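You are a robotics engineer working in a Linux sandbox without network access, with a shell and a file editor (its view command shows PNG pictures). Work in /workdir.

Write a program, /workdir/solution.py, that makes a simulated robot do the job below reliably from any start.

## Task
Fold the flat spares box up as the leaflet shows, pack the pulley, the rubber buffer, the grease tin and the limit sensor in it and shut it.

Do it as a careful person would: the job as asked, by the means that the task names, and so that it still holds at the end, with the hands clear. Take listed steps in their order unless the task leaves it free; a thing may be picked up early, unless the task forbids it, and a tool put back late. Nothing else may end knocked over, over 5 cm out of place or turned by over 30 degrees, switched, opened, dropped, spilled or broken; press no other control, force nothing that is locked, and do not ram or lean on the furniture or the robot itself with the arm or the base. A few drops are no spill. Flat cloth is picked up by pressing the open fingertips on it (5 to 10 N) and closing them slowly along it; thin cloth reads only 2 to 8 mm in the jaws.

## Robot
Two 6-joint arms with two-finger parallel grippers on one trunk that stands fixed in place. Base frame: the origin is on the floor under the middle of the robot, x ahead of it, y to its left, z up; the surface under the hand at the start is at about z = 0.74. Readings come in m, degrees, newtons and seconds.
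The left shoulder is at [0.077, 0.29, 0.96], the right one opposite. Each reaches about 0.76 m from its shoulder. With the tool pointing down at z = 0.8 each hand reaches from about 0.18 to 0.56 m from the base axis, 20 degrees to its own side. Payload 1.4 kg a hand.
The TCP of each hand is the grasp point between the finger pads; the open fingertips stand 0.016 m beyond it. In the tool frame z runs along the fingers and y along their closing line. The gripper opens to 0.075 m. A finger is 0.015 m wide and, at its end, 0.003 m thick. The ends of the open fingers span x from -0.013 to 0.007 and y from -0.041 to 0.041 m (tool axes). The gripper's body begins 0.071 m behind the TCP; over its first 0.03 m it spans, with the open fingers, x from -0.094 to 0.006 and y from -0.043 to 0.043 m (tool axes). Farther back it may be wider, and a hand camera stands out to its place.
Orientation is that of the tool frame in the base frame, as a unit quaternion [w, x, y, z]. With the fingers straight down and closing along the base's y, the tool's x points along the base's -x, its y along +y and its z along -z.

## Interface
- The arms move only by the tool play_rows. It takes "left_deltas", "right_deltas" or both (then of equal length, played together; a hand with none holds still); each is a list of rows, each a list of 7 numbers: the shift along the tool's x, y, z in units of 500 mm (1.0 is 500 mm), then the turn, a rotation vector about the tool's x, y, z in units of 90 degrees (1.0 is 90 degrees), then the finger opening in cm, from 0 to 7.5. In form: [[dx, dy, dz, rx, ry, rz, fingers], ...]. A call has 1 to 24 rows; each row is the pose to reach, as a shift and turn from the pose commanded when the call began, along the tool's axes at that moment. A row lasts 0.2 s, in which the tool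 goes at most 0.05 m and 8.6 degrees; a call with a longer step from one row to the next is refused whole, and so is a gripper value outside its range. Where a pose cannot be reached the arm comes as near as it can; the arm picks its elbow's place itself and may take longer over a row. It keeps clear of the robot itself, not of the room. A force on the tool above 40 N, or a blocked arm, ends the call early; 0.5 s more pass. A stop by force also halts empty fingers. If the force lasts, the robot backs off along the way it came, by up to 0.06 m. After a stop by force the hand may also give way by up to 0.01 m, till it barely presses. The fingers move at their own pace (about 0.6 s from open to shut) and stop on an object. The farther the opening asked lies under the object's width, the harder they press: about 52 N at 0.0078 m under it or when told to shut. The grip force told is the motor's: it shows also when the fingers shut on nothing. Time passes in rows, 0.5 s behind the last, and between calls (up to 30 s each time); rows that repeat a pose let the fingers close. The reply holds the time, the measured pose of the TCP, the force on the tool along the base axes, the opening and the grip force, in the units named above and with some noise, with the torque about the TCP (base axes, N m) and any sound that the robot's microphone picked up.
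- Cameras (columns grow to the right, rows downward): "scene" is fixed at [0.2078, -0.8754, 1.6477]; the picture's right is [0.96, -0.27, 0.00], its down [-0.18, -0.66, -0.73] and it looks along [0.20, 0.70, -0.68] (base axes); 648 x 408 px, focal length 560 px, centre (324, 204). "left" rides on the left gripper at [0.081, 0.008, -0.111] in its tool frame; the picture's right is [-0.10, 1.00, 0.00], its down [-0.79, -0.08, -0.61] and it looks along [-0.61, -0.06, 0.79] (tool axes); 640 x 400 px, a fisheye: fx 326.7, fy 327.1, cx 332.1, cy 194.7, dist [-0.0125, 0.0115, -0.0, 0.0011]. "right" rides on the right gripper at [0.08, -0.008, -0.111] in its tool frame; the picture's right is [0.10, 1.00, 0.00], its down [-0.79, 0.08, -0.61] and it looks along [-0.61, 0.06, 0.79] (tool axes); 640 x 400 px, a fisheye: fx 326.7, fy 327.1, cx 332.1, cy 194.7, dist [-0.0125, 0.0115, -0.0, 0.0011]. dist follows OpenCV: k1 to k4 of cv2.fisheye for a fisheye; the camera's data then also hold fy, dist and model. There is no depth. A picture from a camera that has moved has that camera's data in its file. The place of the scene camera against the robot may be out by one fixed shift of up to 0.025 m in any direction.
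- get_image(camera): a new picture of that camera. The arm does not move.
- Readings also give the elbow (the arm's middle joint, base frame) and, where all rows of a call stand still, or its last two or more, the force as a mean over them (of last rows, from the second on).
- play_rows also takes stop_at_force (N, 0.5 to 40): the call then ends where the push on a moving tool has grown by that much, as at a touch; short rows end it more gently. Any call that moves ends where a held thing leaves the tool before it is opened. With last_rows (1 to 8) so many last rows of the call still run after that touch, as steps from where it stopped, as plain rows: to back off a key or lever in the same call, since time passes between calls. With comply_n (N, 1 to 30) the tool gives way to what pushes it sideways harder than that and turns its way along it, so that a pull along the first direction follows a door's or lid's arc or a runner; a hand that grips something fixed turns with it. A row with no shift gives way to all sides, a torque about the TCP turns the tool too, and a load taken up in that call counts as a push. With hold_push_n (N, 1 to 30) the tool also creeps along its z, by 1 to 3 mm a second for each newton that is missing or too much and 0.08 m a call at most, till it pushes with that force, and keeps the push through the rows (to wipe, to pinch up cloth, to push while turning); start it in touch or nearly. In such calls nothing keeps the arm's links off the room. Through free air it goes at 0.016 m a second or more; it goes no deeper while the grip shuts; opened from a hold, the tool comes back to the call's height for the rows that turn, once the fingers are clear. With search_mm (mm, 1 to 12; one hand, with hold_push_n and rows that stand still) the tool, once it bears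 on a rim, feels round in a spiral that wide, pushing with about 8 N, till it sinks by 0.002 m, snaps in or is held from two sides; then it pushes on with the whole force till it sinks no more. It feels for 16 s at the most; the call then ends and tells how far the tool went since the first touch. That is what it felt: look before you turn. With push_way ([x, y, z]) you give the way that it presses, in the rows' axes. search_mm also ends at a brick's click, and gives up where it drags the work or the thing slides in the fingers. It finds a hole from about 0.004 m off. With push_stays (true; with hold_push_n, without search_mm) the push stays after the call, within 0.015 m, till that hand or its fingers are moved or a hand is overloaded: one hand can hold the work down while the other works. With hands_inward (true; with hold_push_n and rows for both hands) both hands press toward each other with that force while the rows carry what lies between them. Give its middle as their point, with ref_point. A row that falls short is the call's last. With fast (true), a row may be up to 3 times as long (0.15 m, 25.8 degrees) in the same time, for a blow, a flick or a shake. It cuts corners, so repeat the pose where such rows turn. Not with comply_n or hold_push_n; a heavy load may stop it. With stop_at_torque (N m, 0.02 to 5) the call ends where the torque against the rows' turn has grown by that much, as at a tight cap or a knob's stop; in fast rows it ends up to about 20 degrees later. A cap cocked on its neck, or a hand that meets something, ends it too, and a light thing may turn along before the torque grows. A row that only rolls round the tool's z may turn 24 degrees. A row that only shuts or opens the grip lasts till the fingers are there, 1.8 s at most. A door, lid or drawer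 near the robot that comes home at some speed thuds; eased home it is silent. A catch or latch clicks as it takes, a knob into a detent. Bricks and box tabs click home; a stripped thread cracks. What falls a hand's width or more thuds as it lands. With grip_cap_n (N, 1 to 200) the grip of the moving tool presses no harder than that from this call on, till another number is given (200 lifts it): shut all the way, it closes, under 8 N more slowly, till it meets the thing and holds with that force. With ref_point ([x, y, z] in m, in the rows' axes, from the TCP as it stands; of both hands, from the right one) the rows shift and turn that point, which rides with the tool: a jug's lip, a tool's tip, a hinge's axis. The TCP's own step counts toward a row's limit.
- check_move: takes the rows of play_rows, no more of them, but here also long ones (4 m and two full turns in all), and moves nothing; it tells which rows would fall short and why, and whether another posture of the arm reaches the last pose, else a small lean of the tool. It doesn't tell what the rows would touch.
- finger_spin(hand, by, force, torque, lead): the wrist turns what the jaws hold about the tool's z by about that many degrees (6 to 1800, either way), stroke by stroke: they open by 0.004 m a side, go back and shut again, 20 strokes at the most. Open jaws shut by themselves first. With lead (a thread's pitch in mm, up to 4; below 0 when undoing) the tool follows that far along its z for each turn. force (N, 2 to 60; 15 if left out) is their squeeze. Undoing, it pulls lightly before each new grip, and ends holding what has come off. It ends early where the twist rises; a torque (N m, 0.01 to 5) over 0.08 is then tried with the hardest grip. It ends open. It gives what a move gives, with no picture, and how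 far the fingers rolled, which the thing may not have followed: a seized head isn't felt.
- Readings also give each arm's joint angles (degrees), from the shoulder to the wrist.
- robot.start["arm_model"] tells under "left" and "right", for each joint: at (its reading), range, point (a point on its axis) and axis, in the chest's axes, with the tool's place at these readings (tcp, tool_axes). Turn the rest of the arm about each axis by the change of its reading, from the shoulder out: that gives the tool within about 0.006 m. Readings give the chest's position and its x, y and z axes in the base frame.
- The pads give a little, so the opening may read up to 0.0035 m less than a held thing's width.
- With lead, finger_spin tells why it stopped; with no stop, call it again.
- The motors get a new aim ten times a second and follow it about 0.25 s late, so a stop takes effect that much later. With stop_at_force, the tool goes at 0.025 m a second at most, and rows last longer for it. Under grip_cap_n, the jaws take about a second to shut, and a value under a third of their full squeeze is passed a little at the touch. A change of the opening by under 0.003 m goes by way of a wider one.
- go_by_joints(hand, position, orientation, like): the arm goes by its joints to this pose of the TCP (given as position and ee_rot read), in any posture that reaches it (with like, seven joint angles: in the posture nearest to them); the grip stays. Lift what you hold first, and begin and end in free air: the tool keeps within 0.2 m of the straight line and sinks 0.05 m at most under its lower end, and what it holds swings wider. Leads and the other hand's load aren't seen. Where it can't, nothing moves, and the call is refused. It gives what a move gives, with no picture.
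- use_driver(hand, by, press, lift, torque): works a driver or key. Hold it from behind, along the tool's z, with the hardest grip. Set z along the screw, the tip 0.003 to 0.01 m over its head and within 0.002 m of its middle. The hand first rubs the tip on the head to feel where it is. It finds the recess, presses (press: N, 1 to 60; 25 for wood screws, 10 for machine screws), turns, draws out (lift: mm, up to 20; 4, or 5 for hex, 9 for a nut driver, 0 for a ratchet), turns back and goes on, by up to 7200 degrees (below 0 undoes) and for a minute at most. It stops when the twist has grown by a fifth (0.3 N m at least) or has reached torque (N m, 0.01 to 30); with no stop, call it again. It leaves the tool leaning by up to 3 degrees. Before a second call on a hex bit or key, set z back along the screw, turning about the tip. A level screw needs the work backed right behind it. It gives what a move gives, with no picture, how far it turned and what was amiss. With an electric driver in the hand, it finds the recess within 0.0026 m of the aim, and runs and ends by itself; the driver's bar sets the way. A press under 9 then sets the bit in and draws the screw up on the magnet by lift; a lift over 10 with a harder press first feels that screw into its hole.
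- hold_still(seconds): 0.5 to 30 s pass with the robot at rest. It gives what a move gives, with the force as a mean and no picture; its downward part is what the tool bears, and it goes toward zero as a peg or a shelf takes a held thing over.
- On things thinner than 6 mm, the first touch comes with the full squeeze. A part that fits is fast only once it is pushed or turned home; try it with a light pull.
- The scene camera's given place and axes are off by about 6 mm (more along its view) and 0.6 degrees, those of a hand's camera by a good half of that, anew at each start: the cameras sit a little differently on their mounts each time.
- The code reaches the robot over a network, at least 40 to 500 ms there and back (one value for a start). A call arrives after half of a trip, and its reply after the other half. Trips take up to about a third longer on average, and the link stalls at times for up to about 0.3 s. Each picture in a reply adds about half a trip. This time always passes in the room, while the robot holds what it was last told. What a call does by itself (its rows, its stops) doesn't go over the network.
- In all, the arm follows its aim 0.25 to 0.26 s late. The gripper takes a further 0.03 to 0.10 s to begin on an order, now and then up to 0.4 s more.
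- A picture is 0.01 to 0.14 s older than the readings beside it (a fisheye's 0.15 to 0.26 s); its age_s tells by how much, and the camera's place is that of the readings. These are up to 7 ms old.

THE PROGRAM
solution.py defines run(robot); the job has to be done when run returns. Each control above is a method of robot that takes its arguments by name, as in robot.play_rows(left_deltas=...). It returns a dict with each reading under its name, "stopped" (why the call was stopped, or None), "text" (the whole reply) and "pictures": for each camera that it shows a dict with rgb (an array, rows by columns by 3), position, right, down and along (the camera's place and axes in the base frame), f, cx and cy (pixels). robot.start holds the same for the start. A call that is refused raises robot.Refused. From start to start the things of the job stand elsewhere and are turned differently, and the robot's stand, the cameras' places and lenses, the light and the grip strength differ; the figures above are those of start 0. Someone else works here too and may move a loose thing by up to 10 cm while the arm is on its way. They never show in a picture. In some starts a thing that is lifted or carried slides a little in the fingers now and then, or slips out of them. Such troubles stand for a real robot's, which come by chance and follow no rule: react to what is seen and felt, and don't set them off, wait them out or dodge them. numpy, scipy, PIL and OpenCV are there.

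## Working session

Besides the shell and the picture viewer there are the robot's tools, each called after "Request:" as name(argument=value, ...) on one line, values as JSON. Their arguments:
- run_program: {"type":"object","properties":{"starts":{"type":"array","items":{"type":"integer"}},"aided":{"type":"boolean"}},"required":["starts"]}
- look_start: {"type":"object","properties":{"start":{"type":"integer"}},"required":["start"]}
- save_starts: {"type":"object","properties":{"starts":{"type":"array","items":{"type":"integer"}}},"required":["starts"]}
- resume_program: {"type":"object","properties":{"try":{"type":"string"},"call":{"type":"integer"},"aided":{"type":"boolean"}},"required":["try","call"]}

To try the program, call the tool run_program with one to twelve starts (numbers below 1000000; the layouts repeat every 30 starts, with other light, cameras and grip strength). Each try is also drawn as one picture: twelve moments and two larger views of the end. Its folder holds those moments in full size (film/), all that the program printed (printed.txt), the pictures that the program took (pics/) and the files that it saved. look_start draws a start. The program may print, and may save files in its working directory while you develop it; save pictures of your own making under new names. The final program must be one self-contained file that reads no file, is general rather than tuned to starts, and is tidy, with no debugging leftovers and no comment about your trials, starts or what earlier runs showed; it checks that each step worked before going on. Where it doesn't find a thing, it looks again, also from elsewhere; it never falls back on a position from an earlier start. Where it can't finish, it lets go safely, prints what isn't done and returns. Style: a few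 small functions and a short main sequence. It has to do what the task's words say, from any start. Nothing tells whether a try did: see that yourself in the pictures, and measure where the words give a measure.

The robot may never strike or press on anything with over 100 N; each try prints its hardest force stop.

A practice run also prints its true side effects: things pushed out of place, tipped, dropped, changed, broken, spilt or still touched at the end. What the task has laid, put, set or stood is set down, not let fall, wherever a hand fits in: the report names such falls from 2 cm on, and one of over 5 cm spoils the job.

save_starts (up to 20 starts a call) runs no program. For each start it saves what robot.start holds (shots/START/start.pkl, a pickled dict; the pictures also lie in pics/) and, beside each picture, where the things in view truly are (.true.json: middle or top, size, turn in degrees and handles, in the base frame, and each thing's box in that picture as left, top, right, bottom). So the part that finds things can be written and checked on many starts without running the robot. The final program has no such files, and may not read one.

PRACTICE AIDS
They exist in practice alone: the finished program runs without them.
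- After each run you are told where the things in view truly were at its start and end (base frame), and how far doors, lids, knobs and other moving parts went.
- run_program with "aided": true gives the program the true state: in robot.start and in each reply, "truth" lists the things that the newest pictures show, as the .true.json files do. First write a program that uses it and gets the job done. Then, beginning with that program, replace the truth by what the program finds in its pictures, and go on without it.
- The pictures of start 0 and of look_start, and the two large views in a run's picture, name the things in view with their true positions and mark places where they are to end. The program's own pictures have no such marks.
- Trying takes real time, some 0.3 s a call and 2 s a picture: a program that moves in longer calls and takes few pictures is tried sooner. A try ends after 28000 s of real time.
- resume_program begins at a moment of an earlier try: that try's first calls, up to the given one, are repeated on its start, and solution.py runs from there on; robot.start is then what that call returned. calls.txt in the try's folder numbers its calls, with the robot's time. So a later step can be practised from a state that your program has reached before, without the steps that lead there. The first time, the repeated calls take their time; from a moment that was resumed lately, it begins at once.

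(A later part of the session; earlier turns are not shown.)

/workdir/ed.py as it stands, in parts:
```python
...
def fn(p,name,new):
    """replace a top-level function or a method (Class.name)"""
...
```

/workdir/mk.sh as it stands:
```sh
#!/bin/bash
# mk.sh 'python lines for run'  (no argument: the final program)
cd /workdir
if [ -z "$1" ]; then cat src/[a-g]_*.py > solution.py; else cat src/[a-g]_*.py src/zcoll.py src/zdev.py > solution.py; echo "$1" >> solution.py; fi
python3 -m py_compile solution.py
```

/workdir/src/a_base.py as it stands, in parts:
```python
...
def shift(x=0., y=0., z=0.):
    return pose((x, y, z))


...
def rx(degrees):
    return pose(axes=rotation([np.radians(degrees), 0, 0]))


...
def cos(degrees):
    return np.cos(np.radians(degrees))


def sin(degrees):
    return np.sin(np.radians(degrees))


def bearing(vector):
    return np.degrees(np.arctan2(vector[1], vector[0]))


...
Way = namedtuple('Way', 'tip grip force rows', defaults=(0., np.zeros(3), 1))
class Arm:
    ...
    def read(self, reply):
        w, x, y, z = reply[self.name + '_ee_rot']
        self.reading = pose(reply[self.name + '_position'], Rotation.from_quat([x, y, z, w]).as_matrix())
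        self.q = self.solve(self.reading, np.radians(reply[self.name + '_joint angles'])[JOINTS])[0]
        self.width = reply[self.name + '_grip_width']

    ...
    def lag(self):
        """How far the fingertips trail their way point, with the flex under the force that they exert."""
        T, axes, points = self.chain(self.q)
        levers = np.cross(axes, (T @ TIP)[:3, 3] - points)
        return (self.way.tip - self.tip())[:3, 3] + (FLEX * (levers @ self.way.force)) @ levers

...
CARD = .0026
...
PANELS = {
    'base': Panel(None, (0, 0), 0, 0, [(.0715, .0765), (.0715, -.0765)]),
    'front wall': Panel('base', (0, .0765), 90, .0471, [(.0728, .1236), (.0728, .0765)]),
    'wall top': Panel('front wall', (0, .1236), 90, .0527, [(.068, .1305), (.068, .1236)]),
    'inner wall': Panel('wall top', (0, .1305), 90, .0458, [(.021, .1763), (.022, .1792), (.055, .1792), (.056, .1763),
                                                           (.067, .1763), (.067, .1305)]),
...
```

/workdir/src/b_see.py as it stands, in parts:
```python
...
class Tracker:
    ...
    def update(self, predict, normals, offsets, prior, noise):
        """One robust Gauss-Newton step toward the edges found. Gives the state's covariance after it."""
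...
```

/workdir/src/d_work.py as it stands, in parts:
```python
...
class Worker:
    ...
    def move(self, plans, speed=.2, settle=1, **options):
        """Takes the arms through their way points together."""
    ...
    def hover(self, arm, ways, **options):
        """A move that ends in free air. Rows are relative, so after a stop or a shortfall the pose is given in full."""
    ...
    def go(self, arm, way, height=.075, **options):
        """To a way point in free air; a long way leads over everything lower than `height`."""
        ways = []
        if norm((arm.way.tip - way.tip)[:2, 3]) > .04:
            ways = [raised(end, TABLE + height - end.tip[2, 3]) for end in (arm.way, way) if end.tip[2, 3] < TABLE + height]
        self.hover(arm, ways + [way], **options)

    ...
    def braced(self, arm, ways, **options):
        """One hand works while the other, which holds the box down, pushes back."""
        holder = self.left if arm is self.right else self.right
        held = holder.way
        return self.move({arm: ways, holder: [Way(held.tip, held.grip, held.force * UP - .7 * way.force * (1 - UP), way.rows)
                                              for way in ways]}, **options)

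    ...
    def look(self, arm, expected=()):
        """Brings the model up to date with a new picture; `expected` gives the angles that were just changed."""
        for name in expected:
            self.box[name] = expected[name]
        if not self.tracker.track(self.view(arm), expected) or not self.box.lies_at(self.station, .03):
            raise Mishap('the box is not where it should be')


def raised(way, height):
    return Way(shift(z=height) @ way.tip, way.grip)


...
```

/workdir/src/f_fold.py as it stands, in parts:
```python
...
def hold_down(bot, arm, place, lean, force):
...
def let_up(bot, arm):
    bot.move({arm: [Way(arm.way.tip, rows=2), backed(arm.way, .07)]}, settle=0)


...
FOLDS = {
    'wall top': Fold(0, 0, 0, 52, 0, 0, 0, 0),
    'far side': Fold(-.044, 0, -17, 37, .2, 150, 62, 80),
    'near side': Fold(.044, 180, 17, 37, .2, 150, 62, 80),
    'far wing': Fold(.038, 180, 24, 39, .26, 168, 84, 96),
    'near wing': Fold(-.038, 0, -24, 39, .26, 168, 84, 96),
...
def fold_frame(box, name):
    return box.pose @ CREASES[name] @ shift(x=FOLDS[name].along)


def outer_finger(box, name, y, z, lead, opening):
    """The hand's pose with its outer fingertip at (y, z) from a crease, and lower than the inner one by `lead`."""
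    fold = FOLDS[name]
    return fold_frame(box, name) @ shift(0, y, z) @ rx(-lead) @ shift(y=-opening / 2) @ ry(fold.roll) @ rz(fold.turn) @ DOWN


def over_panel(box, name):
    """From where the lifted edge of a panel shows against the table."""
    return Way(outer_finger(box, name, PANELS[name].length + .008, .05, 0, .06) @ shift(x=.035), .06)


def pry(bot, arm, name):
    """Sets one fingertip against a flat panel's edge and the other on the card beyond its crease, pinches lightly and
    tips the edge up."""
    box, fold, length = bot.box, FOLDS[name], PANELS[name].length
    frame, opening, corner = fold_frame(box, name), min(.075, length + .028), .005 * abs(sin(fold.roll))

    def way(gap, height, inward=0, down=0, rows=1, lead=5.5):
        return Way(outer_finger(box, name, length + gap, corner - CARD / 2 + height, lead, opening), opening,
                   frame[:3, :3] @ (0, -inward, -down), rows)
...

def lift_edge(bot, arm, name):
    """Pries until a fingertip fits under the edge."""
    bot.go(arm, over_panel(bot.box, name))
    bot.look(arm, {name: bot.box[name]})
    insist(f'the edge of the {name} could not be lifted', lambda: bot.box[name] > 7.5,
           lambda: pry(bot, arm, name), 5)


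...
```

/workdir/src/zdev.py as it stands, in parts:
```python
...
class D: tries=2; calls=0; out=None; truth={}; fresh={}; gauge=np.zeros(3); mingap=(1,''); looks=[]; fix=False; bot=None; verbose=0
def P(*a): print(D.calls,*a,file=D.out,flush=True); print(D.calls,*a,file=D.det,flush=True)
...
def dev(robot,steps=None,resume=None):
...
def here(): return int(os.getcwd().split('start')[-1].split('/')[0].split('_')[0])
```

```bash
cd /workdir; cat src/e_carry.py src/g_shut.py src/zdev.py src/zcoll.py; cat ed.py
```

```text
# ---------------------------------------------------------------- carrying the parts

SLOTS = [(.027, -.026), (.027, .026), (-.025, -.026), (-.025, .026)]


def grasp_tip(place, heading, lean):
    """The fingertips round a part that stands at this place."""
    return leaning(place + .009 * UP, heading, lean) @ shift(z=.006 / cos(lean) - .004 * sin(lean))


def choose_grasp(bot, name):
    """The arm, heading, lean and finger opening with which a part is reached most upright."""
    _, place, lying = bot.parts[name]
    for lean in range(5, 55, 5):
        for arm in sorted(bot.arms, key=lambda arm: norm(place - arm.points[0])):
            heading, width = bearing(place - arm.points[0]), PARTS[name].width
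            if name == 'limit sensor':
                quarters = round((heading - lying) / 90)
                heading, width = lying + 90 * quarters, .044 if quarters % 2 else .024
            if all(arm.reaches(shift(z=height) @ grasp_tip(place, heading, lean - 5)) for height in (0, .06)):
                return arm, heading, lean, width + .02
    raise Mishap(f'the {name} is out of reach')


def pick_up(bot, name):
    """Looks at a part from close by and grips it. Gives the grasp, or None."""
    arm, heading, lean, opening = choose_grasp(bot, name)
    place = bot.parts[name].place
    bot.park(bot.left if arm is bot.right else bot.right)
    bot.go(arm, raised(Way(grasp_tip(place, heading, lean) @ shift(z=-.03), .075), .025))
    seen = sightings(bot.view(arm), name)
    if not seen:
        find_parts(bot, look_around(bot, VIEWPOINTS[1:3]), [name])
        return None
    bot.parts[name] = min(seen, key=lambda s: norm(s.place - place))
    if norm(bot.parts[name].place - place) > .015:
        return None
    if name == 'limit sensor':
        heading += (bot.parts[name].heading - heading + 45) % 90 - 45
    grasp = Way(grasp_tip(bot.parts[name].place, heading, lean), opening)
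    bot.move({arm: [raised(grasp, .028), grasp]}, speed=.1)
    bot.move({arm: [Way(grasp.tip)]}, settle=3, grip_cap_n=20)
    if arm.width > .012:
        return arm, heading, lean
    bot.hover(arm, [grasp, raised(grasp, .06)], grip_cap_n=200)


def carry(bot, name, destination, height):
    """One go at taking a part to the pose that `destination` gives for its hand's heading. Tells whether it is there."""
    grasp = pick_up(bot, name)
    if not grasp:
        return False
    arm, heading, lean = grasp
    place, heading = destination(arm, heading)
    width, down = arm.width, Way(grasp_tip(place + .001 * UP, heading, max(min(lean, 10), lean - 18)))
    over = raised(down, TABLE + height - place[2])
    bot.move({arm: [raised(arm.way, height), over]})
    held = arm.width > .012
    if held:
        bot.move({arm: [down]}, speed=.1, settle=2)
        held = arm.width > .012
    free = Way(arm.way.tip, width + .01, rows=3)
    bot.hover(arm, [free, Way(over.tip, free.grip) if held else raised(free, .03)], grip_cap_n=200)
    bot.parts[name] = bot.parts[name]._replace(place=place)
    if not held:
        find_parts(bot, look_around(bot, VIEWPOINTS[1:3]), [name])
    return held


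def clear_way(bot, goal):
    """Moves the parts that lie where the blank is to be slid and worked on."""
    path = [between(bot.box.pose, goal, share) for share in np.linspace(0, 1, 6)[1:]]
    needed = np.any([covered(bot.box, place, .02) for place in path], 0) | covered(bot.box, goal, .042)
    for name in PARTS:
        if needed[distances(bot.parts[name].place) < CELL].any():
            room = bot.free & ~needed
            for other in set(PARTS) - {name}:
                room &= distances(bot.parts[other].place) > .05
            place = nearest_room(room, bot.parts[name].place, .008, .03, .02, .02)
            if not any(carry(bot, name, lambda arm, _: (place, bearing(place - arm.points[0])), .028) for _ in range(5)):
                raise Mishap(f'the {name} could not be moved out of the way')


def pack(bot):
    """The parts that need the most lean take the far slots."""
    order = sorted(set(PARTS) - bot.packed, key=lambda name: -choose_grasp(bot, name)[2])
    for name, slot in zip(order, SLOTS[len(bot.packed):]):
        def destination(*_):
            return apply(bot.box.pose, (*slot, CARD)), bot.box['heading']

        if not any(carry(bot, name, destination, .06) for _ in range(6)):
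            raise Mishap(f'the {name} is not packed')
        bot.packed.add(name)


# ---------------------------------------------------------------- shutting the lid

def lid_frame(back, lid):
    """The lid in the frame of the back wall's crease."""
    return rx(back) @ shift(y=.0471) @ rx(lid)


def lift_lid(bot):
    """Lifts the lid by its flap and lowers it again, so that it stays a little off the table."""
    box, arm = bot.box, bot.right

    def way(back, lid, tilt, opening=0., pull=0, rows=1):
        frame = box.crease('back wall')
        tip = pose(apply(lid_frame(back, lid), (0, .143, 0))) @ rx(tilt) @ shift(z=.02) @ rz(180) @ DOWN
        return Way(frame @ tip, opening, (frame @ rx(back))[:3, 1] * pull, rows)

    bot.go(arm, raised(way(box['back wall'], box['lid'], 0, .04), .045))
    bot.look(arm)
    start = box['back wall'], box['lid'], 0
    bot.move({arm: [raised(way(*start, .04), .025), way(*start, .04)]})
    bot.move({arm: [way(*start)]}, settle=3, grip_cap_n=20)
    bot.move({arm: [way(*angles, pull=1) for angles in ((8, 2, 10), (18, 4, 20), (28, 6, 26), (38, 8, 26), (48, 10, 22))]
              + [way(34, 8, 25), way(20, 4, 20)]}, speed=.1)
    bot.hover(arm, [way(16, 3, 15, .06, rows=3), raised(way(16, 3, 10, .06), .05)], grip_cap_n=200)
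    bot.look(arm, {'back wall': 12})


def on_lid(box, slope, reach, opening=.02, force=(0, 0, 0), rows=1, lean=42, back=89):
    """The right hand's outer finger on the sloping lid, `reach` from its crease."""
    finger = apply(lid_frame(back, 180 - slope - back), (0, reach, -CARD / 2))
    tip = box.crease('back wall') @ pose(finger) @ rx(-lean) @ shift(y=-opening / 2) @ rz(180) @ DOWN
    return Way(tip, opening, box.pose[:3, :3] @ force, rows)


def on_flap(box, slope, angle, reach=.024, out=0., push=0., rows=1):
    """The left hand's closed fingers on the outside of the flap."""
    crease = box.crease('back wall')
    flap = crease @ lid_frame(89, 91 - slope) @ shift(y=.143) @ rx(angle)
    place = apply(flap, (0, reach, -CARD / 2 - .0035 * abs(sin(angle - slope - 38)) - out))
    return Way(pose(place, crease[:3, :3]) @ rx(38) @ rz(180) @ DOWN, 0, flap[:3, 2] * push, rows)


def swing_lid(bot):
    """Takes the back wall and the lid over with a finger under the lid's end, then holds the lid near its crease."""
    box, arm = bot.box, bot.right
    frame, start = box.crease('back wall'), (box['back wall'], box['lid'])

    def way(back, lid, away=0., bite=.032, push=.8):
        panel = lid_frame(back, lid)
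        finger = apply(panel, (0, .143, -CARD / 2)) + (0, away, 0) - bite * rx(max(back + lid, 50))[:3, 1]
        return Way(frame @ pose(finger) @ rx(-40) @ shift(y=-.0375) @ rz(180) @ DOWN, .075, (frame @ panel)[:3, 2] * push)

    bot.hover(arm, [way(*start, .04, -.03, 0), way(*start, .016, .03, 0)])
    arc = [(start[0] + 8, start[1] + 2), (45, 5), (60, 7), (77, 9), (88, 16), (90, 26), (90, 38), (90, 48)]
    bot.move({arm: [way(*angles) for angles in arc]}, speed=.1)
    bot.move({arm: [on_lid(box, 35, .108, .04, lean=45, back=90), on_lid(box, 30, .105, lean=45, back=90),
                    on_lid(box, 30, .055)]}, speed=.08)


def tuck_flap(bot):
    """The left hand bends the flap in behind the front wall while the right one presses the lid down."""
    box, left, right = bot.box, bot.left, bot.right

    def lid(slope, push, press, rows, back=89):
        return on_lid(box, slope, .055, force=(0, push, -press), rows=rows, back=back)

    wall = left.way.tip
    bot.hover(left, [Way(wall, rows=2), Way(shift(0, .01, .004) @ wall), Way(shift(0, .045, .02) @ wall)])
    bot.move({right: [lid(19, 0, 2, 3)]}, speed=.06)
    bot.look(left, {'back wall': 89, 'lid': 70})
    bot.hover(left, [on_flap(box, 19, 57, out=.025)])
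    bot.move({left: [on_flap(box, 19, angle, push=push) for angle, push in ((57, 0), (75, 1.4), (95, 3), (112, 4.2))],
              right: [lid(19, 0, 2, 4), lid(19, 3, 4, 4)]}, speed=.04, settle=2)
    bot.move({left: [on_flap(box, 9, 109, .017, push=5, rows=6)], right: [lid(9, 4, 9, 6)]}, speed=.04, settle=2)
    flap = left.way.tip
    bot.move({left: [Way(shift(0, .012, .004) @ flap, rows=2), Way(shift(0, .06, .04) @ flap)], right: [lid(8, 1, 4, 3)]}, speed=.06)
    bot.move({right: [lid(0, 3, 9, 4, 90)]}, speed=.06, settle=2)
    bot.hover(right, [raised(right.way, .07)], speed=.05)
    bot.look(left, {'back wall': 88, 'lid': 93, 'flap': 85})


def shut(bot):
    box = bot.box
    bot.park(bot.right)
    hold_down(bot, bot.left, (0, .072, .0497), -46, 9)
    insist('the lid could not be lifted', lambda: box['back wall'] + box['lid'] > 7, lambda: lift_lid(bot))
    swing_lid(bot)
    tuck_flap(bot)


# ---------------------------------------------------------------- the job

def let_go(bot):
    """Eases off, opens a little and takes both hands up and aside."""
    bot.move({arm: [Way(arm.way.tip, arm.way.grip, rows=3)] for arm in bot.arms})
    free = {arm: Way(shift(z=.004) @ arm.way.tip, min(.075, arm.width + .008), rows=2) for arm in bot.arms}
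    bot.move({arm: [way, raised(way, .06)] for arm, way in free.items()}, grip_cap_n=200)
    for arm in bot.arms:
        bot.park(arm)


STEPS = [survey, fold_sides, fold_ears, fold_front, fold_lid_flaps, ready_to_pack, pack, shut]


def start_over(bot):
    """Lets go and looks how things stand."""
    let_go(bot)
    if bot.free is not None:
        views = look_around(bot, VIEWPOINTS[:3])
        if not bot.tracker.recover(views):
            raise Mishap('the box was lost from sight')
        bot.station = bot.box.pose
        find_parts(bot, views, set(PARTS) - bot.packed)


def carry_out(bot, step):
    """Each step goes by the state that it finds, so after a mishap it is begun anew. Gives the last mishap, if all tries fail."""
    for attempt in range(6):
        try:
            if attempt:
                start_over(bot)
            return step(bot)
        except (Mishap, bot.robot.Refused) as mishap:
            trouble = mishap
    return trouble


def run(robot):
    bot = Worker(robot)
    for number, step in enumerate(STEPS):
        trouble = carry_out(bot, step)
        if trouble:
            print(f'Stopped: {trouble}. Not done:', ', '.join(left.__name__.replace('_', ' ') for left in STEPS[number:]))
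            break
    let_go(bot)

# ======== development
import pickle,sys,time,traceback,os
np.set_printoptions(formatter={'float':lambda v:f'{v:.0f}'},linewidth=250)
TN={k:'flat spares box '+k.replace('far','left').replace('near','right').replace('wing','lid wing').replace('flap','lid flap') for k in PANELS if k!='base'}
SH={k:''.join(w[0] for w in k.split()).upper() if ' ' in k else k for k in PANELS}
SH.update({'front wall':'front','far wing':'Fwing','near wing':'Nwing','back wall':'back','inner wall':'inner','wall top':'top'})
class D: tries=2; calls=0; out=None; truth={}; fresh={}; gauge=np.zeros(3); mingap=(1,''); looks=[]; fix=False; bot=None; verbose=0
def P(*a): print(D.calls,*a,file=D.out,flush=True); print(D.calls,*a,file=D.det,flush=True)
def caller(depth=2):
    f=sys._getframe(depth)
    while f.f_code.co_name in ('move','hover','go','braced','park','dmove','dlook','look','<lambda>','act','call','note'): f=f.f_back
    return f.f_code.co_name
class Proxy:
    def __init__(s,r): s.r=r; s.start=r.start; s.Refused=r.Refused
    def __getattr__(s,n):
        def call(**kw):
            D.calls+=1
            try: rep=getattr(s.r,n)(**kw)
            except s.r.Refused as e: P('  ! refused',n,str(e)[:150]); raise
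            if n=='go_by_joints': P('  ! resync',kw['hand'])
            if n=='get_image':
                D.fresh={t['name']:t for t in rep.get('truth',[])}; D.truth.update(D.fresh)
            D.reply=rep
            for l in rep['text'].split('\n'):
                if l.strip() and n!='get_image' and 'joints allow' not in l and not l.startswith(('t:','left_','right_','chest','stops so')): P('  !',caller(),l[:170])
            b=D.bot
            if n=='play_rows': D.last=(caller(),rep)
            if b and n!='get_image':
                g=gap(*[spheres(a,a.q+a.unread(a.weight(a.q)),a.width) for a in b.arms])
                if g[0]<.006: P(f'  ~ gap {g[0]*1000:.0f} {g[1]}')
            return rep
        return call
def true_angles():
    a={k:D.fresh[n]['now'] for k,n in TN.items() if n in D.fresh}
    if 'inner wall' in a and 'wall top' in a: D.split=f"{a['wall top']:.0f}+{a['inner wall']:.0f}"; a['wall top']+=a['inner wall']
    else: a.pop('wall top',None); D.split=''
    a.pop('inner wall',None); return a
def true_pose():
    t=D.fresh.get('flat spares box')
    return None if t is None else np.array([*t['centre'][:2],(t['yaw']+360)%360-180])
_track=Tracker.track
def dtrack(s,view,moved):
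    tip=lambda: (inv(s.box.pose)@view.arm.hand(view.q,view.weight)@TIP)[:3,3]
    rec=dict(call=D.calls,tag=caller(),state=s.state.copy(),spread=s.spread.copy(),postures=dict(s.postures),arm=view.arm.name,q=view.q,width=view.width,moved=dict(moved),true=true_angles(),pose=true_pose(),lens={k:v for k,v in view.lens.items() if k!='rgb'})
    before=tip(); t=time.process_time(); ok=_track(s,view,moved); t=time.process_time()-t; rec['after']=s.state.copy()
    with open('looks.pkl','ab') as f: pickle.dump(rec,f)
    tr=rec['true']; b=s.box
    ang=' '.join(f"{SH[k]}={b[k]:.0f}"+((f"({D.split})" if k=='wall top' else f"({tr[k]:.0f})") if k in tr else '') for k in STATE[3:] if k in moved or k in tr and abs(tr[k]-b[k])>5)
    tp=rec['pose']; e='' if tp is None else (b.state[:3]-tp-D.gauge)*[1000,1000,1]
    P(rec['tag'],view.arm.name[0],('' if ok else 'LOST ')+f'{s.agreement(view):.2f}',f'd{(tip()-before)*1000}',ang,f'e{e}' if tp is not None and (abs(e).max()>3.5 or D.verbose) else '',f'slow{t:.1f}' if t>1.2 else '')
    if D.fix:
        for k in tr:
            if abs(tr[k]-b[k])>9: b[k]=tr[k]; P('  FIX',k)
    return ok
Tracker.track=dtrack
_recover=Tracker.recover
def drecover(s,views):
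    before=s.state.copy(); spread=s.spread.copy(); ok=_recover(s,views); D.fresh=D.truth; tr=true_angles(); b=s.box; tp=true_pose()
    P('recover',ok,[round(float(s.agreement(v)),2) for v in views],' '.join(f"{SH[k]}={b[k]:.0f}({tr[k]:.0f})" for k in tr if abs(tr[k]-b[k])>4),tp is not None and (b.state[:3]-tp-D.gauge)*[1000,1000,1])
    if D.fix:
        for k in tr:
            if abs(tr[k]-b[k])>9: b[k]=tr[k]
    return ok
Tracker.recover=drecover
_pry=pry
def pry(bot,arm,name):
    P(f'   pry {name} excess {_pry(bot,arm,name)}')
_move=Worker.move
def dmove(s,plans,*a,**kw):
    r=_move(s,plans,*a,**kw); c=caller(); Bi=inv(s.box.pose)
    print(D.calls,c,*[f"| {arm.name[0].upper() if arm in plans else arm.name[0]} {(Bi@arm.tip())[:3,3]*1000} lag{Bi[:3,:3]@arm.lag()*1000} w{arm.width*1000:.1f} F{Bi[:3,:3]@np.array(D.reply.get(arm.name+'_mean force',D.reply[arm.name+'_force']))} want{-Bi[:3,:3]@arm.way.force}" for arm in s.arms],file=D.det,flush=True)
    return r
Worker.move=dmove
_pick=pick_up
def pick_up(bot,name):
    r=_pick(bot,name); t=D.truth.get(name)
    P('pick',name,r and f'{r[0].name} h{r[1]:.0f} lean{r[2]} w{r[0].width*1000:.1f}','err',t and (bot.parts[name].place[:2]-t['centre'][:2]-D.gauge[:2])*1000); return r
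_carry=carry
def carry(bot,name,*a):
    r=_carry(bot,name,*a); P('carry',name,r); return r
def save(bot,tag):
    arms=[{k:v for k,v in a.__dict__.items() if k!='errors'} for a in bot.arms]
    for a in arms: a['way']=tuple(a['way'])
    pickle.dump(dict(state=bot.tracker.state,spread=bot.tracker.spread,postures=bot.tracker.postures,arms=arms,parts={k:tuple(v) for k,v in bot.parts.items()},free=bot.free,station=bot.station,packed=bot.packed,calls=D.calls,gauge=D.gauge,truth=D.truth),open(tag+'.pkl','wb'))
    P('== SAVE',tag,bot.box.state[:3]*[1000,1000,1],f'cpu {time.process_time():.0f}')
def restore(robot,path):
    d=pickle.load(open(path,'rb')); bot=Worker.__new__(Worker); bot.robot=robot; t=bot.tracker=Tracker()
    t.state[:]=d['state']; t.spread=d['spread']; t.postures=d['postures']; bot.box=t.box; bot.arms=[]
    for a,sl in zip(d['arms'],Tracker.ARMS.values()):
        arm=Arm.__new__(Arm); arm.__dict__.update(a); arm.way=Way(*a['way']); arm.errors=t.state[sl]; bot.arms.append(arm)
    bot.left,bot.right=bot.arms; bot.parts={k:Sighting(*v) for k,v in d['parts'].items()}; bot.free=d['free']; bot.sounds=''; bot.station=d['station']; bot.packed=d['packed']
    D.calls=d['calls']; D.gauge=d['gauge']; D.truth=d['truth']; return bot
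def after_survey(bot):
    t=D.truth.get('flat spares box')
    if t: D.gauge=bot.box.state[:3]-[*t['centre'][:2],(t['yaw']+360)%360-180]
    P('gauge',D.gauge*[1000,1000,1],{k.split()[-1]:((v.place[:2]-D.truth[k]['centre'][:2]-D.gauge[:2])*1000,round(float(v.score),2)) for k,v in bot.parts.items() if k in D.truth},'edge',GRID[bot.free>0][:,0].min().round(3))
    cv2.imwrite('free.png',bot.free[::-1,::-1]*255)
def dev(robot,steps=None,resume=None):
    D.out=open('out.txt','w'); D.det=open('det.txt','w'); robot=Proxy(robot); D.truth={t['name']:t for t in robot.start.get('truth',[])}
    if resume:
        import glob
        f=[f for f in glob.glob(f'/workdir/runs/{resume[0]:03d}_*/{resume[1]}.pkl') if f.split('/')[-2].split('_')[1]==os.getcwd().split('_')[-1]]
        bot=restore(robot,(f or glob.glob(f'/workdir/runs/{resume[0]:03d}_*/{resume[1]}.pkl'))[0])
        steps=steps or STEPS[[s.__name__ for s in STEPS].index(resume[1])+1:]
    else: bot=Worker(robot); pickle.dump({k:v for k,v in robot.start.items() if k!='pictures'},open('start.pkl','wb'))
    D.bot=bot
    try:
        for st in steps or STEPS:
            for attempt in range(D.tries):
                try:
                    if attempt: start_over(bot)
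                    st(bot); break
                except (Mishap,robot.Refused) as e:
                    P('MISHAP',e)
                    if attempt==D.tries-1: raise
            if st is survey: after_survey(bot)
            save(bot,st.__name__)
        P('DONE')
    except (Mishap,robot.Refused) as e: P('UNFINISHED',e)
    except Exception: P('CRASH',traceback.format_exc()[-500:]); return
    let_go(bot)
_view=Worker.view
def dview(s,arm):
    v=_view(s,arm)
    with open('views.pkl','ab') as f: pickle.dump(dict(call=D.calls,tag=caller(),arm=arm.name,q=v.q,width=v.width,state=s.tracker.state.copy(),truth=D.fresh,lens={k:x for k,x in v.lens.items() if k!='rgb'}),f)
    return v
Worker.view=dview
def tr(bot,tag,arm=None,keys=('front wall','wall top','inner wall','far side','near side','far front ear','near front ear')):
    arm=arm or bot.left; rep=D.reply; seen={}
    for cam in ('scene',arm.name):
        bot.robot.get_image(camera=cam); seen.update(D.fresh)
        if all(TN[k] in seen for k in keys): break
    Bi=inv(bot.box.pose); D.reply=rep; D.fresh=seen; tp=true_pose()
    P('TR',tag,(Bi@arm.tip())[:3,3]*1000,f'w{arm.width*1000:.1f} g{rep[arm.name+"_grip_force"]:.0f}','F',Bi[:3,:3]@np.array(rep.get(arm.name+'_mean force',rep[arm.name+'_force'])),' '.join(f"{SH[k]}={seen[TN[k]]['now']:.0f}" for k in keys if TN[k] in seen),'' if tp is None else (tp+D.gauge-bot.box.state[:3])*[1000,1000,1])
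def here(): return int(os.getcwd().split('start')[-1].split('/')[0].split('_')[0])
def spheres(arm,q,w,true=True):
    T,ax,p=arm.chain(q)
    S=[]
    def add(P,r,n): S.append((*P,r,n))
    for s in (1,-1):
        for x,y,z,r in ((-.003,.002,.010,.005),(-.007,.004,-.012,.011),(-.014,.007,-.04,.017),(-.04,.004,-.058,.016)): add(apply(T,(x,s*min(w/2+y,.04),z)),r,0)
    for x in (-.079,-.044,-.009):
        for y in (-.031,0,.031): add(apply(T,(x,y,-.086)),.019,1)
    for z in (-.12,-.145,-.17): add(apply(T,(-.043,0,z)),.031,2)
    for x in (.005,.025,.045,.065): add(apply(T,(x,0,-.122)),.009,3)
    add(apply(T,(.086,0,-.118)),.02,3)
    add(p[4],.034,4); add(p[4]+.015*ax[4],.034,4); add((p[3]+p[5])/2,.036,4)
    for s in (-.012,.012): add(p[3]+s*ax[3],.036,5)
    d=p[3]-p[2]; n=np.cross(ax[2],d/norm(d)); n*=np.sign(n[2]); 
    for s in np.linspace(0,.9,8): add(p[3]-s*d+n*.06*s*1.0,.034,5)
    add(p[2],.052,6)
    for s in np.linspace(0,.9,7): add(p[1]+s*(p[2]-p[1]),.037,7)
    S=np.array(S)
    if true: S[:,:3]=apply(arm.foot(),S[:,:3])
    return S
LINKS='finger body motor camera wrist forearm elbow upper'.split()
def gap(A,B):
    D=norm(A[:,None,:3]-B[None,:,:3],axis=2)-A[:,None,3]-B[None,:,3]
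    i,j=np.unravel_index(D.argmin(),D.shape); return D[i,j],LINKS[int(A[i,4])]+'/'+LINKS[int(B[j,4])]
def sub(p,*pairs):
    p='/workdir/src/'+p; s=open(p).read()
    for a,b in zip(pairs[::2],pairs[1::2]):
        assert s.count(a)==1,(p,a,s.count(a))
        s=s.replace(a,b)
    open(p,'w').write(s)
def fn(p,name,new):
    """replace a top-level function or a method (Class.name)"""
    import ast
    p='/workdir/src/'+p; s=open(p).read(); body=ast.parse(s).body
    for part in name.split('.'):
        node=[n for n in body if getattr(n,'name',None)==part][0]; body=node.body
    L=s.split('\n'); a=min([node.lineno]+[d.lineno for d in node.decorator_list])-1; b=node.end_lineno
    if not new:
        while b<len(L) and not L[b].strip(): b+=1
    L[a:b]=new.strip('\n').split('\n') if new else []
    open(p,'w').write('\n'.join(L))
```

```bash
cd /workdir; ls runs/062_start7 runs/065_start26; python3 - <<'E'
import re,glob
for f in glob.glob('/workdir/runs/062_start7/*.py'):
    s=open(f).read()
    i=s.index('def pry(bot, arm, name)'); print(s[i:s.index('def lift_edge')])
    print(s[s.rindex('def here()'):][-2600:])
E
```

```text
runs/062_start7:
calls.txt
det.txt
film
film.png
fold_ears.pkl
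fold_sides.pkl
free.png
looks.pkl
out.txt
pics
printed.txt
raise_front_wall.pkl
roll_inner_wall.pkl
solution.py
start.pkl
survey.pkl
views.pkl

runs/065_start26:
calls.txt
det.txt
film
film.png
fold_sides.pkl
free.png
looks.pkl
out.txt
pics
printed.txt
solution.py
start.pkl
survey.pkl
views.pkl
def pry(bot, arm, name):
    """Sets one fingertip against a flat panel's edge and the other on the card beyond its crease, pinches lightly and
    tips the edge up."""
    box, fold, length = bot.box, FOLDS[name], PANELS[name].length
    frame, opening, corner = fold_frame(box, name), min(.075, length + .028), .005 * abs(sin(fold.roll))

    def way(gap, height, inward=0, down=0, rows=1):
        return Way(outer_finger(box, name, length + gap, corner - CARD / 2 + height, 5.5, opening), opening,
                   frame[:3, :3] @ (0, -inward, -down), rows)

    bot.hover(arm, [way(.009, .015)], grip_cap_n=11)
    height = .001
    for _ in range(4):
        bot.braced(arm, [way(.009, height + .003), way(.008, height), way(-.001, height, rows=2), way(0, height, 3, 0, 2)], speed=.06)
        gap = -arm.lag() @ frame[:3, 1]
        if abs(gap) < .004:
            break
        height += .0008 * np.sign(gap)      # the finger stuck on the table, or went over the edge
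        bot.braced(arm, [way(gap, height + .004)], settle=0)
    bot.braced(arm, [way(0, 0, 3, 2), way(0, 0, 3, 17, 2)], speed=.06)
    for down in (17, 13, 9):
        bot.move({arm: [way(0, 0, 2, down)._replace(grip=0)]}, settle=2)
        if arm.width < length + .009:
            break
    width = arm.width
    if width > length - .008:
        pivot = frame @ shift(0, length - width - .001, CARD / 2)
        start = outer_finger(box, name, length, corner - CARD / 2, np.degrees(CARD / width), width)
        top = bearing((length * cos(fold.pried) + width - length, length * sin(fold.pried)))
        bot.braced(arm, [Way(pivot @ rx(angle) @ inv(pivot) @ start, 0, -14 * UP) for angle in np.linspace(0, top, 6)[1:]])
    free = Way(arm.way.tip, min(.075, arm.width + .014), rows=2)
    bot.hover(arm, [free._replace(force=.7 * arm.way.force, rows=1), free, raised(free, .025), over_panel(box, name)],
              grip_cap_n=200)
    bot.look(arm, {name: 8})
    return f'{(width - length)*1000:.1f} h{height*1000:.1f} gap{gap*1000:.0f} N{down}'



wall top'])
    def way(wall, roll, lean, opening=None, back=0., up=0., push=1., rows=1):
        (edge, onward), slope = wall_edge(wall, roll), wall + roll
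        finger = edge - .011 * rx(max(slope, 75))[:3, 1] + (0, np.interp(slope, [120, 180], [.003, 0]) + back, up)
        opening = opening or (CARD / 2 - finger[1]) / cos(lean)
        force = onward * push * np.interp(slope, [50, 80, 120, 160, 200, 230], [0, 1.2, 1.5, 2.8, 2.8, 0])
        return Way(frame @ pose(finger) @ rx(-lean) @ shift(y=opening / 2) @ DOWN, opening, frame[:3, :3] @ force, rows)
    def astride(opening, height, rows=2, down=0):
        return Way(frame @ shift(0, (CARD - opening) / 2, height - CARD / 2) @ DOWN, opening, -down*UP, rows=rows)
    bot.go(arm, way(*start, 25, .06, .025, .03, 0))
    bot.braced(arm, [way(*start, 25, .06, .015, 0, 0)] + [way(*angles, 25, .055) for angles in np.linspace(start, (78, 65), 5)], speed=.08); tr(bot,'up')
    bot.braced(arm, [way(82, 78, 24, .05, push=1.4), way(86, 88, 22, .045, push=2, rows=2)], speed=.06); tr(bot,'over')
    let_up(bot, bot.right)
    bot.move({bot.right: pinch_side(bot, 'far side')}, grip_cap_n=200); tr(bot,'far')
    release = pinch_side(bot, 'near side'); tr(bot,'near')
    bot.move({arm: [way(90, roll, lean, rows=2) for roll, lean in ((95, 21), (105, 18), (120, 13))]}, speed=.06); tr(bot,'120')
    bot.move({arm: [way(90, 135,7, rows=2)]}, speed=.06); tr(bot,'135')
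    w=.024 if here()%2==0 else .028
    bot.move({arm: [astride(w,.019,down=3)]}, speed=.06); tr(bot,'a19')
    bot.move({arm: [astride(w,.011,down=5)]}, speed=.06); tr(bot,'a11')
    bot.move({arm: [astride(w,.004,down=6)]}, speed=.06); tr(bot,'a4')
    bot.move({arm: [astride(w,.004)]}, speed=.06); tr(bot,'rest')
    for k in range(3):
        bot.move({arm: [astride(.011, .004, 3), Way(astride(.011, .004).tip)]}, settle=2, grip_cap_n=30 if k<2 else 200); tr(bot,'pinch')
        if arm.width<.012: break
        bot.move({arm: [astride(arm.width+.005,.004)]}); tr(bot,'ease')
    bot.move({bot.right: release, arm: [astride(.011, .003)._replace(grip=.03), astride(.03, .08)]}, grip_cap_n=200); tr(bot,'off')
    bot.park(bot.right)
    top = Way(bot.box.pose @ shift(0, .07, .051) @ rz(-90) @ DOWN)
    bot.go(bot.left, raised(top, .025))
    for force in (6,14,22):
        bot.move({bot.left: [Way(top.tip, 0, -force * UP, 3)]}, speed=.06); tr(bot,f'seat{force}')
    bot.hover(bot.left, [top._replace(rows=2), raised(top, .05)]); tr(bot,'end')
def run(robot): D.fix=True; D.tries=1; dev(robot,steps=[survey,fold_sides,fold_ears,raise_front_wall,roll_inner_wall])
```

```bash
cd /workdir; ./show.sh 62 | cut -c1-1500; grep -h "pry" runs/06[2-5]_*/out.txt | head -5
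```

```text
== 062_start10
12 == SAVE survey [349 136 13] cpu 4
18 ! resync left; 21 ! resync right; 34 pry top=14(0+16) x3.2 h1.0 gap-1 N17; 49 pry FS=11(10) x5.9 h1.8 gap1 N17; 58 sweep FS=78(79); 67 pry NS=10(9) x8.4 h1.0 gap0 N17; 76 sweep NS=81(81) NFE=1(-8) NBE=-0(-8); 77 == SAVE fold_sides [356 33 1] cpu 8
83 push_ear FS=80(79) NFE=1(-8); 86 push_ear FS=72(74) FBE=77(76) NFE=1(-8) NBE=-0(-8); 88 push_ear NS=63(81) NFE=-0(-8) NBE=-1(-8); 88 FIX near side; 91 push_ear NS=73(74) NFE=-0(-8) NBE=70(70); 98 push_ear FS=76(74) NFE=-1(-8); 101 push_ear FS=77(75) FFE=71(72) NFE=-1(-8); 103 push_ear NS=68(74) NFE=-1(-8); 106 push_ear NS=74(74) NFE=68(71); 106 == SAVE fold_ears [357 35 1] cpu 11
108 raise_front_wall top=16(0+16); 112 raise_front_wall front=20(27) top=53(6+41); 112 == SAVE raise_front_wall [358 37 1] cpu 12
115 TR up [-3 81 61] w55.0 g0 F [-5 4 2] front=70 top=12 inner=68 FS=72 NS=72 FFE=82 NFE=82 [-2 2 1]; 117 TR over [-3 55 47] w45.4 g3 F [-4 1 8] front=91 top=12 inner=74 FS=75 NS=75 FFE=112 NFE=112 [-2 2 1]; 123 TR far [-2 56 46] w45.4 g2 F [-2 1 8] front=90 top=12 inner=76 FS=84 NS=76 FFE=91 NFE=113 [-2 2 1]; 127 TR near [-0 60 43] w45.1 g0 F [-2 1 5] front=87 top=14 inner=84 FS=82 NS=85 FFE=89 NFE=89 [0 3 1]; 129 TR 120 [-1 57 30] w39.5 g1 F [-4 3 8] front=90 top=16 inner=103 FS=82 NS=92 FFE=91 NFE=90 [-1 3 1]; 130 ! roll_inner_wall stopped in row 3 (left hand): the held thing left the tool; the commanded pose is now the measured one; 132 TR 135 [-1 60 23] w34.4 g2 F [-4 3 6] front=90 top=19 inner=115 FS=84 NS=92 FFE=90 NFE=90 [-1 2 1]; 134 TR a19 [-1 64 20] w25.2 g12 F [-3 1 10] front=90 top=32 inner=119 FS=86 NS=92 FFE=90 NFE=90 [-1 2 1]; 135 ! roll_inner_wall stopped in row 1 (left hand): the held thing left the tool; the commanded pose is now the measured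 one; 138 TR a11 [0 66 10] w23.7 g2 F [0 -2 4] front=90 top=32 inner=125 FS=87 NS=92 FFE=90 NFE=90 [-1 2 1]; 140 TR a4 [1 65 1] w23.7 g2 F [4 -3 7] front=90 top=32 inner=125 FS=87 NS=92 FFE=90 NFE=90 [-1 3 1]; 142 TR rest [0 65 2] w23.7 g2 F [5 -3 -2] front=90 top=32 inner=125 FS=87 NS=92 FFE=90 NFE=90 [-1 3 1]; 144 TR pinch [2 74 3] w8.6 g25 F [1 -1 -2] front=91 top=57 inner=122 FS=88 NS=92 FFE=90 NFE=90 [0 4 1]; 146 TR off [-1 66 80] w30.4 g3 F [4 -2 -2] front=88 top=34 inner=113 FS=88 NS=88 FFE=89 NFE=89 [-1 8 1]; 14
158 DONE; 161 ! let_go stopped in row 9 (left hand): the held thing left the tool; the commanded pose is now the measured one; 164 ! resync left; 166 ! resync right
== 062_start17
12 == SAVE survey [338 1 -17] cpu 4
18 ! resync left; 19 drag_blank 0.96 d[-14 3 -1]  ; 21 ! resync right; 34 pry top=14(-0+19) x-2.3 h1.0 gap-2 N17; 49 pry FS=8(9) x3.5 h1.8 gap1 N17; 58 sweep FS=79(80); 67 pry NS=12(11) x8.8 h1.0 gap1 N17; 76 sweep NS=78(78) NFE=0(-7) NBE=-0(-7); 77 == SAVE fold_sides [360 30 -5] cpu 8
83 push_ear FS=80(80) NFE=0(-7); 86 push_ear FS=74(74) FBE=77(76) NFE=0(-7) NBE=-0(-7); 88 push_ear NS=62(78) NFE=-0(-7) NBE=-1(-7); 88 FIX near side; 91 push_ear NS=72(72) NFE=-0(-7) NBE=66(70); 98 push_ear FS=74(74); 101 push_ear FS=77(76) FFE=73(73) NFE=-1(-7); 103 push_ear NS=62(72) NFE=-2(-7); 103 FIX near side; 106 push_ear NS=71(71) NFE=65(71); 106 == SAVE fold_ears [360 31 -4] cpu 11
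108 raise_front_wall top=16(-0+19) NFE=64(71); 112 raise_front_wall front=18(28) top=57(4+44) NFE=64(71); 112 FIX front wall; 112 FIX wall top; 112 == SAVE raise_front_wall [363 30 -5] cpu 12
115 TR up [-2 80 62] w54.6 g0 F [-4 2 3] front=68 top=10 inner=75 FS=73 NS=70 FFE=82 NFE=81 [-3 -1 -0]; 117 TR over [-2 98 34] w45.9 g5 F [-1 13 9] front=24 top=12 inner=77 FS=73 NS=70 FFE=73 NFE=71 [-3 -1 -0]; 123 TR far [1 68 38] w44.8 g0 F [-1 1 1] front=25 top=3 inner=44 FS=80 NS=70 FFE=73 NFE=70 [-4 -40 1]; 127 TR near [1 68 38] w44.8 g0 F [-1 1 1] front=25 top=3 inner=44 FS=80 NS=85 FFE=73 NFE=74 [5 -40 -1]; 128 ! roll_inner_wall stopped in row 7 (left hand): the held thing left the tool; the commanded pose is now the measured one; 130 TR 120 [2 70 26] w40.6 g2 F [-3 7 4] front=10 top=8 inner=64 FS=80 NS=89 FFE=73 NFE=71 [6 -42 -1]; 132 TR 135 [2 65 23] w33.9 g1 F [-5 4 2] front=29 top=5 inner=50 FS=80 NS=90 FFE=73 NFE=84 [6 -42 -1]; 134 TR a19 [-1 65 19] w28.0 g1 F [0 1 3] front=36 top=5 inner=46 FS=80 NS=90 FFE=73 NFE=86 [5 -43 -1]; 136 TR a11 [-4 66 15] w28.3 g3 F [-5 6 16] front=32 top=8 inner=48 FS=81 NS=90 FFE=72 NFE=85 [5 -43 -1]; 138 TR a4 [-5 68 12] w29.1 g7 F [-3 6 26] front=28 top=12 inner=49 FS=83 NS=90 FFE=71 NFE=85 [5 -43 -1]; 140 TR rest [-5 67 13] w29.1 g8 F [-5 5 18] front=28 top=12 inner=49 FS=83 NS=90 FFE=71 NFE=85 [5 -43 -1]; 142 TR pinch [-4 70 14] w17.4 g29 F [2 2 14] front=23 top=64 inner=24 FS=80 NS=90 FFE=70 NFE=84 [5 -43 -1]; 144 TR ease [-8 70 10] w23.8 g8 F [-6 7 8] front=15 top=54 inner=41 FS=82 NS=90 FFE=72 NFE=80 [6 -43 -1]; 146 TR pinch [-8 73 12] w15.1 g26 F [5 0 9] front=16 top=72 inner=20 FS=80 NS=90 FFE=72 NFE=80 [6 -43 -1]; 148 TR ea
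166 DONE
== 062_start26
12 == SAVE survey [355 21 -11] cpu 4
18 ! resync left; 19 drag_blank 0.99 d[-9 0 -0]  ; 21 ! resync right; 34 pry top=11(-0+15) x4.1 h1.0 gap-2 N17; 49 pry FS=10(10) x7.9 h1.8 gap1 N17; 58 sweep FS=79(79); 67 pry NS=11(10) x4.7 h1.0 gap0 N17; 75 sweep NS=80(80) NFE=0(-6) NBE=-0(-6); 76 == SAVE fold_sides [357 31 -2] cpu 8
82 push_ear FS=79(79) NFE=0(-6); 85 push_ear FS=73(74) FBE=74(73) NFE=0(-6) NBE=-0(-6); 87 push_ear NS=65(80); 87 FIX near side; 90 push_ear NS=73(73) NBE=71(71); 97 push_ear FS=75(74); 100 push_ear FS=77(75) FFE=73(73); 102 push_ear NS=66(73); 105 push_ear NS=72(73) NFE=68(71); 105 == SAVE fold_ears [357 32 -1] cpu 11
107 raise_front_wall top=14(-0+15); 111 raise_front_wall front=22(27) top=53(8+40); 111 == SAVE raise_front_wall [359 34 -2] cpu 12
114 TR up [-3 81 61] w54.8 g0 F [-7 2 2] front=72 top=15 inner=64 FS=72 NS=71 FFE=83 NFE=83 [-2 -3 -0]; 116 TR over [-2 54 48] w45.5 g4 F [-3 1 10] front=92 top=15 inner=68 FS=75 NS=75 FFE=112 NFE=113 [-2 -3 -0]; 122 TR far [-1 56 45] w44.9 g1 F [-3 0 7] front=90 top=18 inner=73 FS=91 NS=78 FFE=90 NFE=113 [-1 -3 1]; 126 TR near [0 59 43] w44.9 g1 F [-2 0 5] front=88 top=18 inner=80 FS=82 NS=85 FFE=89 NFE=89 [1 -3 1]; 127 ! roll_inner_wall stopped in row 7 (left hand): the held thing left the tool; the commanded pose is now the measured one; 129 TR 120 [0 58 28] w38.0 g1 F [-3 0 6] front=89 top=18 inner=106 FS=83 NS=92 FFE=89 NFE=90 [-0 -3 -0]; 130 ! roll_inner_wall stopped in row 3 (left hand): the held thing left the tool; the commanded pose is now the measured one; 132 TR 135 [-0 59 23] w31.6 g5 F [-5 1 3] front=90 top=18 inner=118 FS=85 NS=92 FFE=90 NFE=90 [-0 -4 -0]; 133 ! roll_inner_wall stopped in row 3 (left hand): the held thing left the tool; the commanded pose is now the measured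 one; 135 TR a19 [-0 64 18] w24.4 g1 F [-5 2 3] front=90 top=30 inner=124 FS=87 NS=92 FFE=90 NFE=90 [-0 -4 -0]; 137 TR a11 [-0 64 8] w23.8 g2 F [1 -2 4] front=90 top=32 inner=125 FS=87 NS=92 FFE=90 NFE=90 [-0 -3 -0]; 139 TR a4 [-0 65 2] w23.8 g2 F [0 -1 7] front=90 top=32 inner=125 FS=87 NS=92 FFE=90 NFE=90 [-0 -3 -0]; 141 TR rest [-0 65 3] w23.8 g2 F [-1 -1 2] front=90 top=32 inner=125 FS=87 NS=92 FFE=90 NFE=90 [-0 -3 -0]; 143 TR pinch [2 72 4] w9.6 g25 F [-3 1 -1] front=91 top=56 inner=123
157 DONE
== 062_start7
12 == SAVE survey [357 99 -6] cpu 4
18 ! resync left; 21 ! resync right; 34 pry top=12(5+10) x1.5 h1.0 gap-1 N17; 47 pry FS=12(12) x7.9 h1.0 gap1 N17; 56 sweep FS=81(82) FFE=-0(-7) FBE=-0(-7); 58 lift_edge FBE=-0(-7) NS=2(0); 66 pry FBE=-0(-7) NS=12(11) x4.0 h1.0 gap1 N13; 75 sweep FBE=-0(-7) NS=74(73); 76 == SAVE fold_sides [354 30 -1] cpu 8
82 push_ear FS=81(82) FFE=-1(-7) FBE=-1(-7); 85 push_ear FS=76(77) FFE=-1(-7) FBE=71(77); 87 push_ear FFE=-1(-7) NS=72(73); 90 push_ear FFE=-1(-7) FBE=71(77) NS=68(68) NBE=74(69); 97 push_ear FS=77(77); 100 push_ear FS=79(78) FFE=69(73); 102 push_ear NS=69(68); 105 push_ear NS=67(67) NFE=71(71) NBE=74(69); 105 == SAVE fold_ears [354 30 -1] cpu 11
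107 raise_front_wall top=13(5+10) NBE=74(69); 111 raise_front_wall front=22(25) top=50(34+13) NBE=74(69); 111 == SAVE raise_front_wall [356 29 -1] cpu 12
114 TR up [-2 83 61] w54.8 g0 F [-7 3 4] front=74 top=53 inner=20 FS=74 NS=67 FFE=87 NFE=93 [-5 1 0]; 116 TR over [-1 57 47] w45.3 g2 F [-5 2 9] front=93 top=55 inner=24 FS=81 NS=77 FFE=115 NFE=126 [-5 2 0]; 122 TR far [-0 58 46] w45.0 g1 F [-5 1 7] front=90 top=61 inner=24 FS=90 NS=80 FFE=90 NFE=126 [-4 1 0]; 126 TR near [1 59 45] w45.0 g1 F [-2 0 6] front=90 top=65 inner=25 FS=88 NS=92 FFE=90 NFE=90 [-4 2 0]; 128 TR 120 [-0 61 26] w40.0 g1 F [-5 1 4] front=90 top=97 inner=26 FS=90 NS=92 FFE=90 NFE=90 [-4 1 0]; 130 TR 135 [-1 61 24] w33.8 g1 F [-5 4 6] front=90 top=98 inner=34 FS=90 NS=92 FFE=90 NFE=90 [-4 1 0]; 132 TR a19 [-1 65 19] w26.8 g3 F [-5 2 6] front=90 top=98 inner=48 FS=90 NS=92 FFE=90 NFE=90 [-4 1 0]; 133 ! roll_inner_wall stopped in row 3 (left hand): the held thing left the tool; the commanded pose is now the measured one; 135 TR a11 [-0 65 11] w28.1 g2 F [-5 3 6] front=90 top=98 inner=56 FS=90 NS=92 FFE=90 NFE=90 [-4 1 0]; 137 TR a4 [1 66 4] w28.1 g2 F [-1 -1 5] front=90 top=98 inner=58 FS=90 NS=92 FFE=90 NFE=90 [-4 1 0]; 139 TR rest [1 65 4] w28.1 g2 F [-5 3 0] front=90 top=97 inner=58 FS=90 NS=92 FFE=90 NFE=90 [-3 1 0]; 141 TR pinch [2 73 5] w8.6 g36 F [5 -3 -3] front=90 top=75 inner=106 FS=89 NS=92 FFE=90 NFE=90 [-3 1 -1]; 143 TR off [4 62 82] w29.5 g0 F [-0 -0 -4] front=90 top=78 inner=101 FS=89 NS=91 FFE=90 NFE=90 [-1 -1 -1]; 145 ! resync right; 147 ! resync left; 148 ! roll_inner_wall heard: click, click; 149 TR seat6 [-5 70 50] w0.0 g40 F [-3 3 12] fron
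155 DONE
34 pry l 0.97 d[-1 1 -0] top=14(0+16) e[1 -5 -1] 
34    pry wall top excess 3.2 h1.0 gap-1 N17
49 pry l 0.98 d[-2 1 1] FS=11(10) e[3 -6 -1] 
49    pry far side excess 5.9 h1.8 gap1 N17
67 pry l 0.99 d[1 -1 0] NS=10(9) e[1 -5 -1] 
```

```bash
cd /workdir; python3 - <<'E'
from ed import *
fn('f_fold.py','pry','''
def pry(bot, arm, name):
    """Sets one fingertip against a flat panel's edge and the other on the card beyond its crease, pinches lightly and
    tips the edge up."""
    box, fold, length = bot.box, FOLDS[name], PANELS[name].length
    frame, opening, corner = fold_frame(box, name), min(.075, length + .028), .005 * abs(sin(fold.roll))

    def way(gap, height, inward=0, down=0, rows=1):
        return Way(outer_finger(box, name, length + gap, corner - CARD / 2 + height, 5.5, opening), opening,
                   frame[:3, :3] @ (0, -inward, -down), rows)

    bot.hover(arm, [way(.009, .015)], grip_cap_n=V['cap'])
    height = .001
    for _ in range(4):
        bot.braced(arm, [way(.009, height + .003), way(.008, height), way(-.001, height, rows=2), way(0, height, 3, 0, 2)], speed=.06)
        gap = -arm.lag() @ frame[:3, 1]
        if abs(gap) < .004:
            break
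        height += .0008 * np.sign(gap)      # the finger stuck on the table, or went over the edge
        bot.braced(arm, [way(gap, height + .004)], settle=0)
    bot.braced(arm, [way(0, 0, 3, 2), way(0, 0, 3, 17, 2)], speed=.06)
    bot.move({arm: [way(0, 0, 3, 17)._replace(grip=length + V['e'])]}, settle=2)
    width = arm.width
    pivot = frame @ shift(0, length - width - .001, CARD / 2)
    start = outer_finger(box, name, length, corner - CARD / 2, np.degrees(CARD / width), width)
    top = bearing((length * cos(fold.pried) + width - length, length * sin(fold.pried)))
    bot.braced(arm, [Way(pivot @ rx(angle) @ inv(pivot) @ start, length + V['e2'], frame[:3, :3] @ (0, -V['pre'], -14))
                     for angle in np.linspace(0, top, 6)[1:]])
    end = arm.width
    free = Way(arm.way.tip, min(.075, arm.width + .014), rows=2)
    bot.hover(arm, [free._replace(force=.7 * arm.way.force, rows=1), free, raised(free, .025), over_panel(box, name)],
              grip_cap_n=200)
    bot.look(arm, {name: 8})
    return f'{(width - length)*1000:.1f} h{height*1000:.1f} gap{gap*1000:.0f} end{(end-length)*1000:.1f}'
''')
E
cat > /tmp/e1.py <<'E'
V={}
def exp(bot):
    V.update([dict(cap=11,e=.012,e2=.003,pre=4),dict(cap=16,e=.012,e2=.003,pre=3)][here() in (7,17,18)]); P(V)
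    hold_down(bot, bot.right, (0, -.16, CARD), 15, 14)
    bot.go(bot.left, over_panel(bot.box, 'wall top')); bot.look(bot.left); pry(bot,bot.left,'wall top')
    let_up(bot, bot.right)
    hold_down(bot, bot.right, (-.008, -.052, CARD), 21, 20)
    for name in ('far side', 'near side'):
        bot.go(bot.left, over_panel(bot.box, name)); bot.look(bot.left); pry(bot,bot.left,name)
    let_up(bot, bot.right)
def run(robot): D.fix=True; D.tries=1; dev(robot,steps=[survey,place_blank,exp])
E
./mk.sh "$(cat /tmp/e1.py)"
```

```text
(no output)
```

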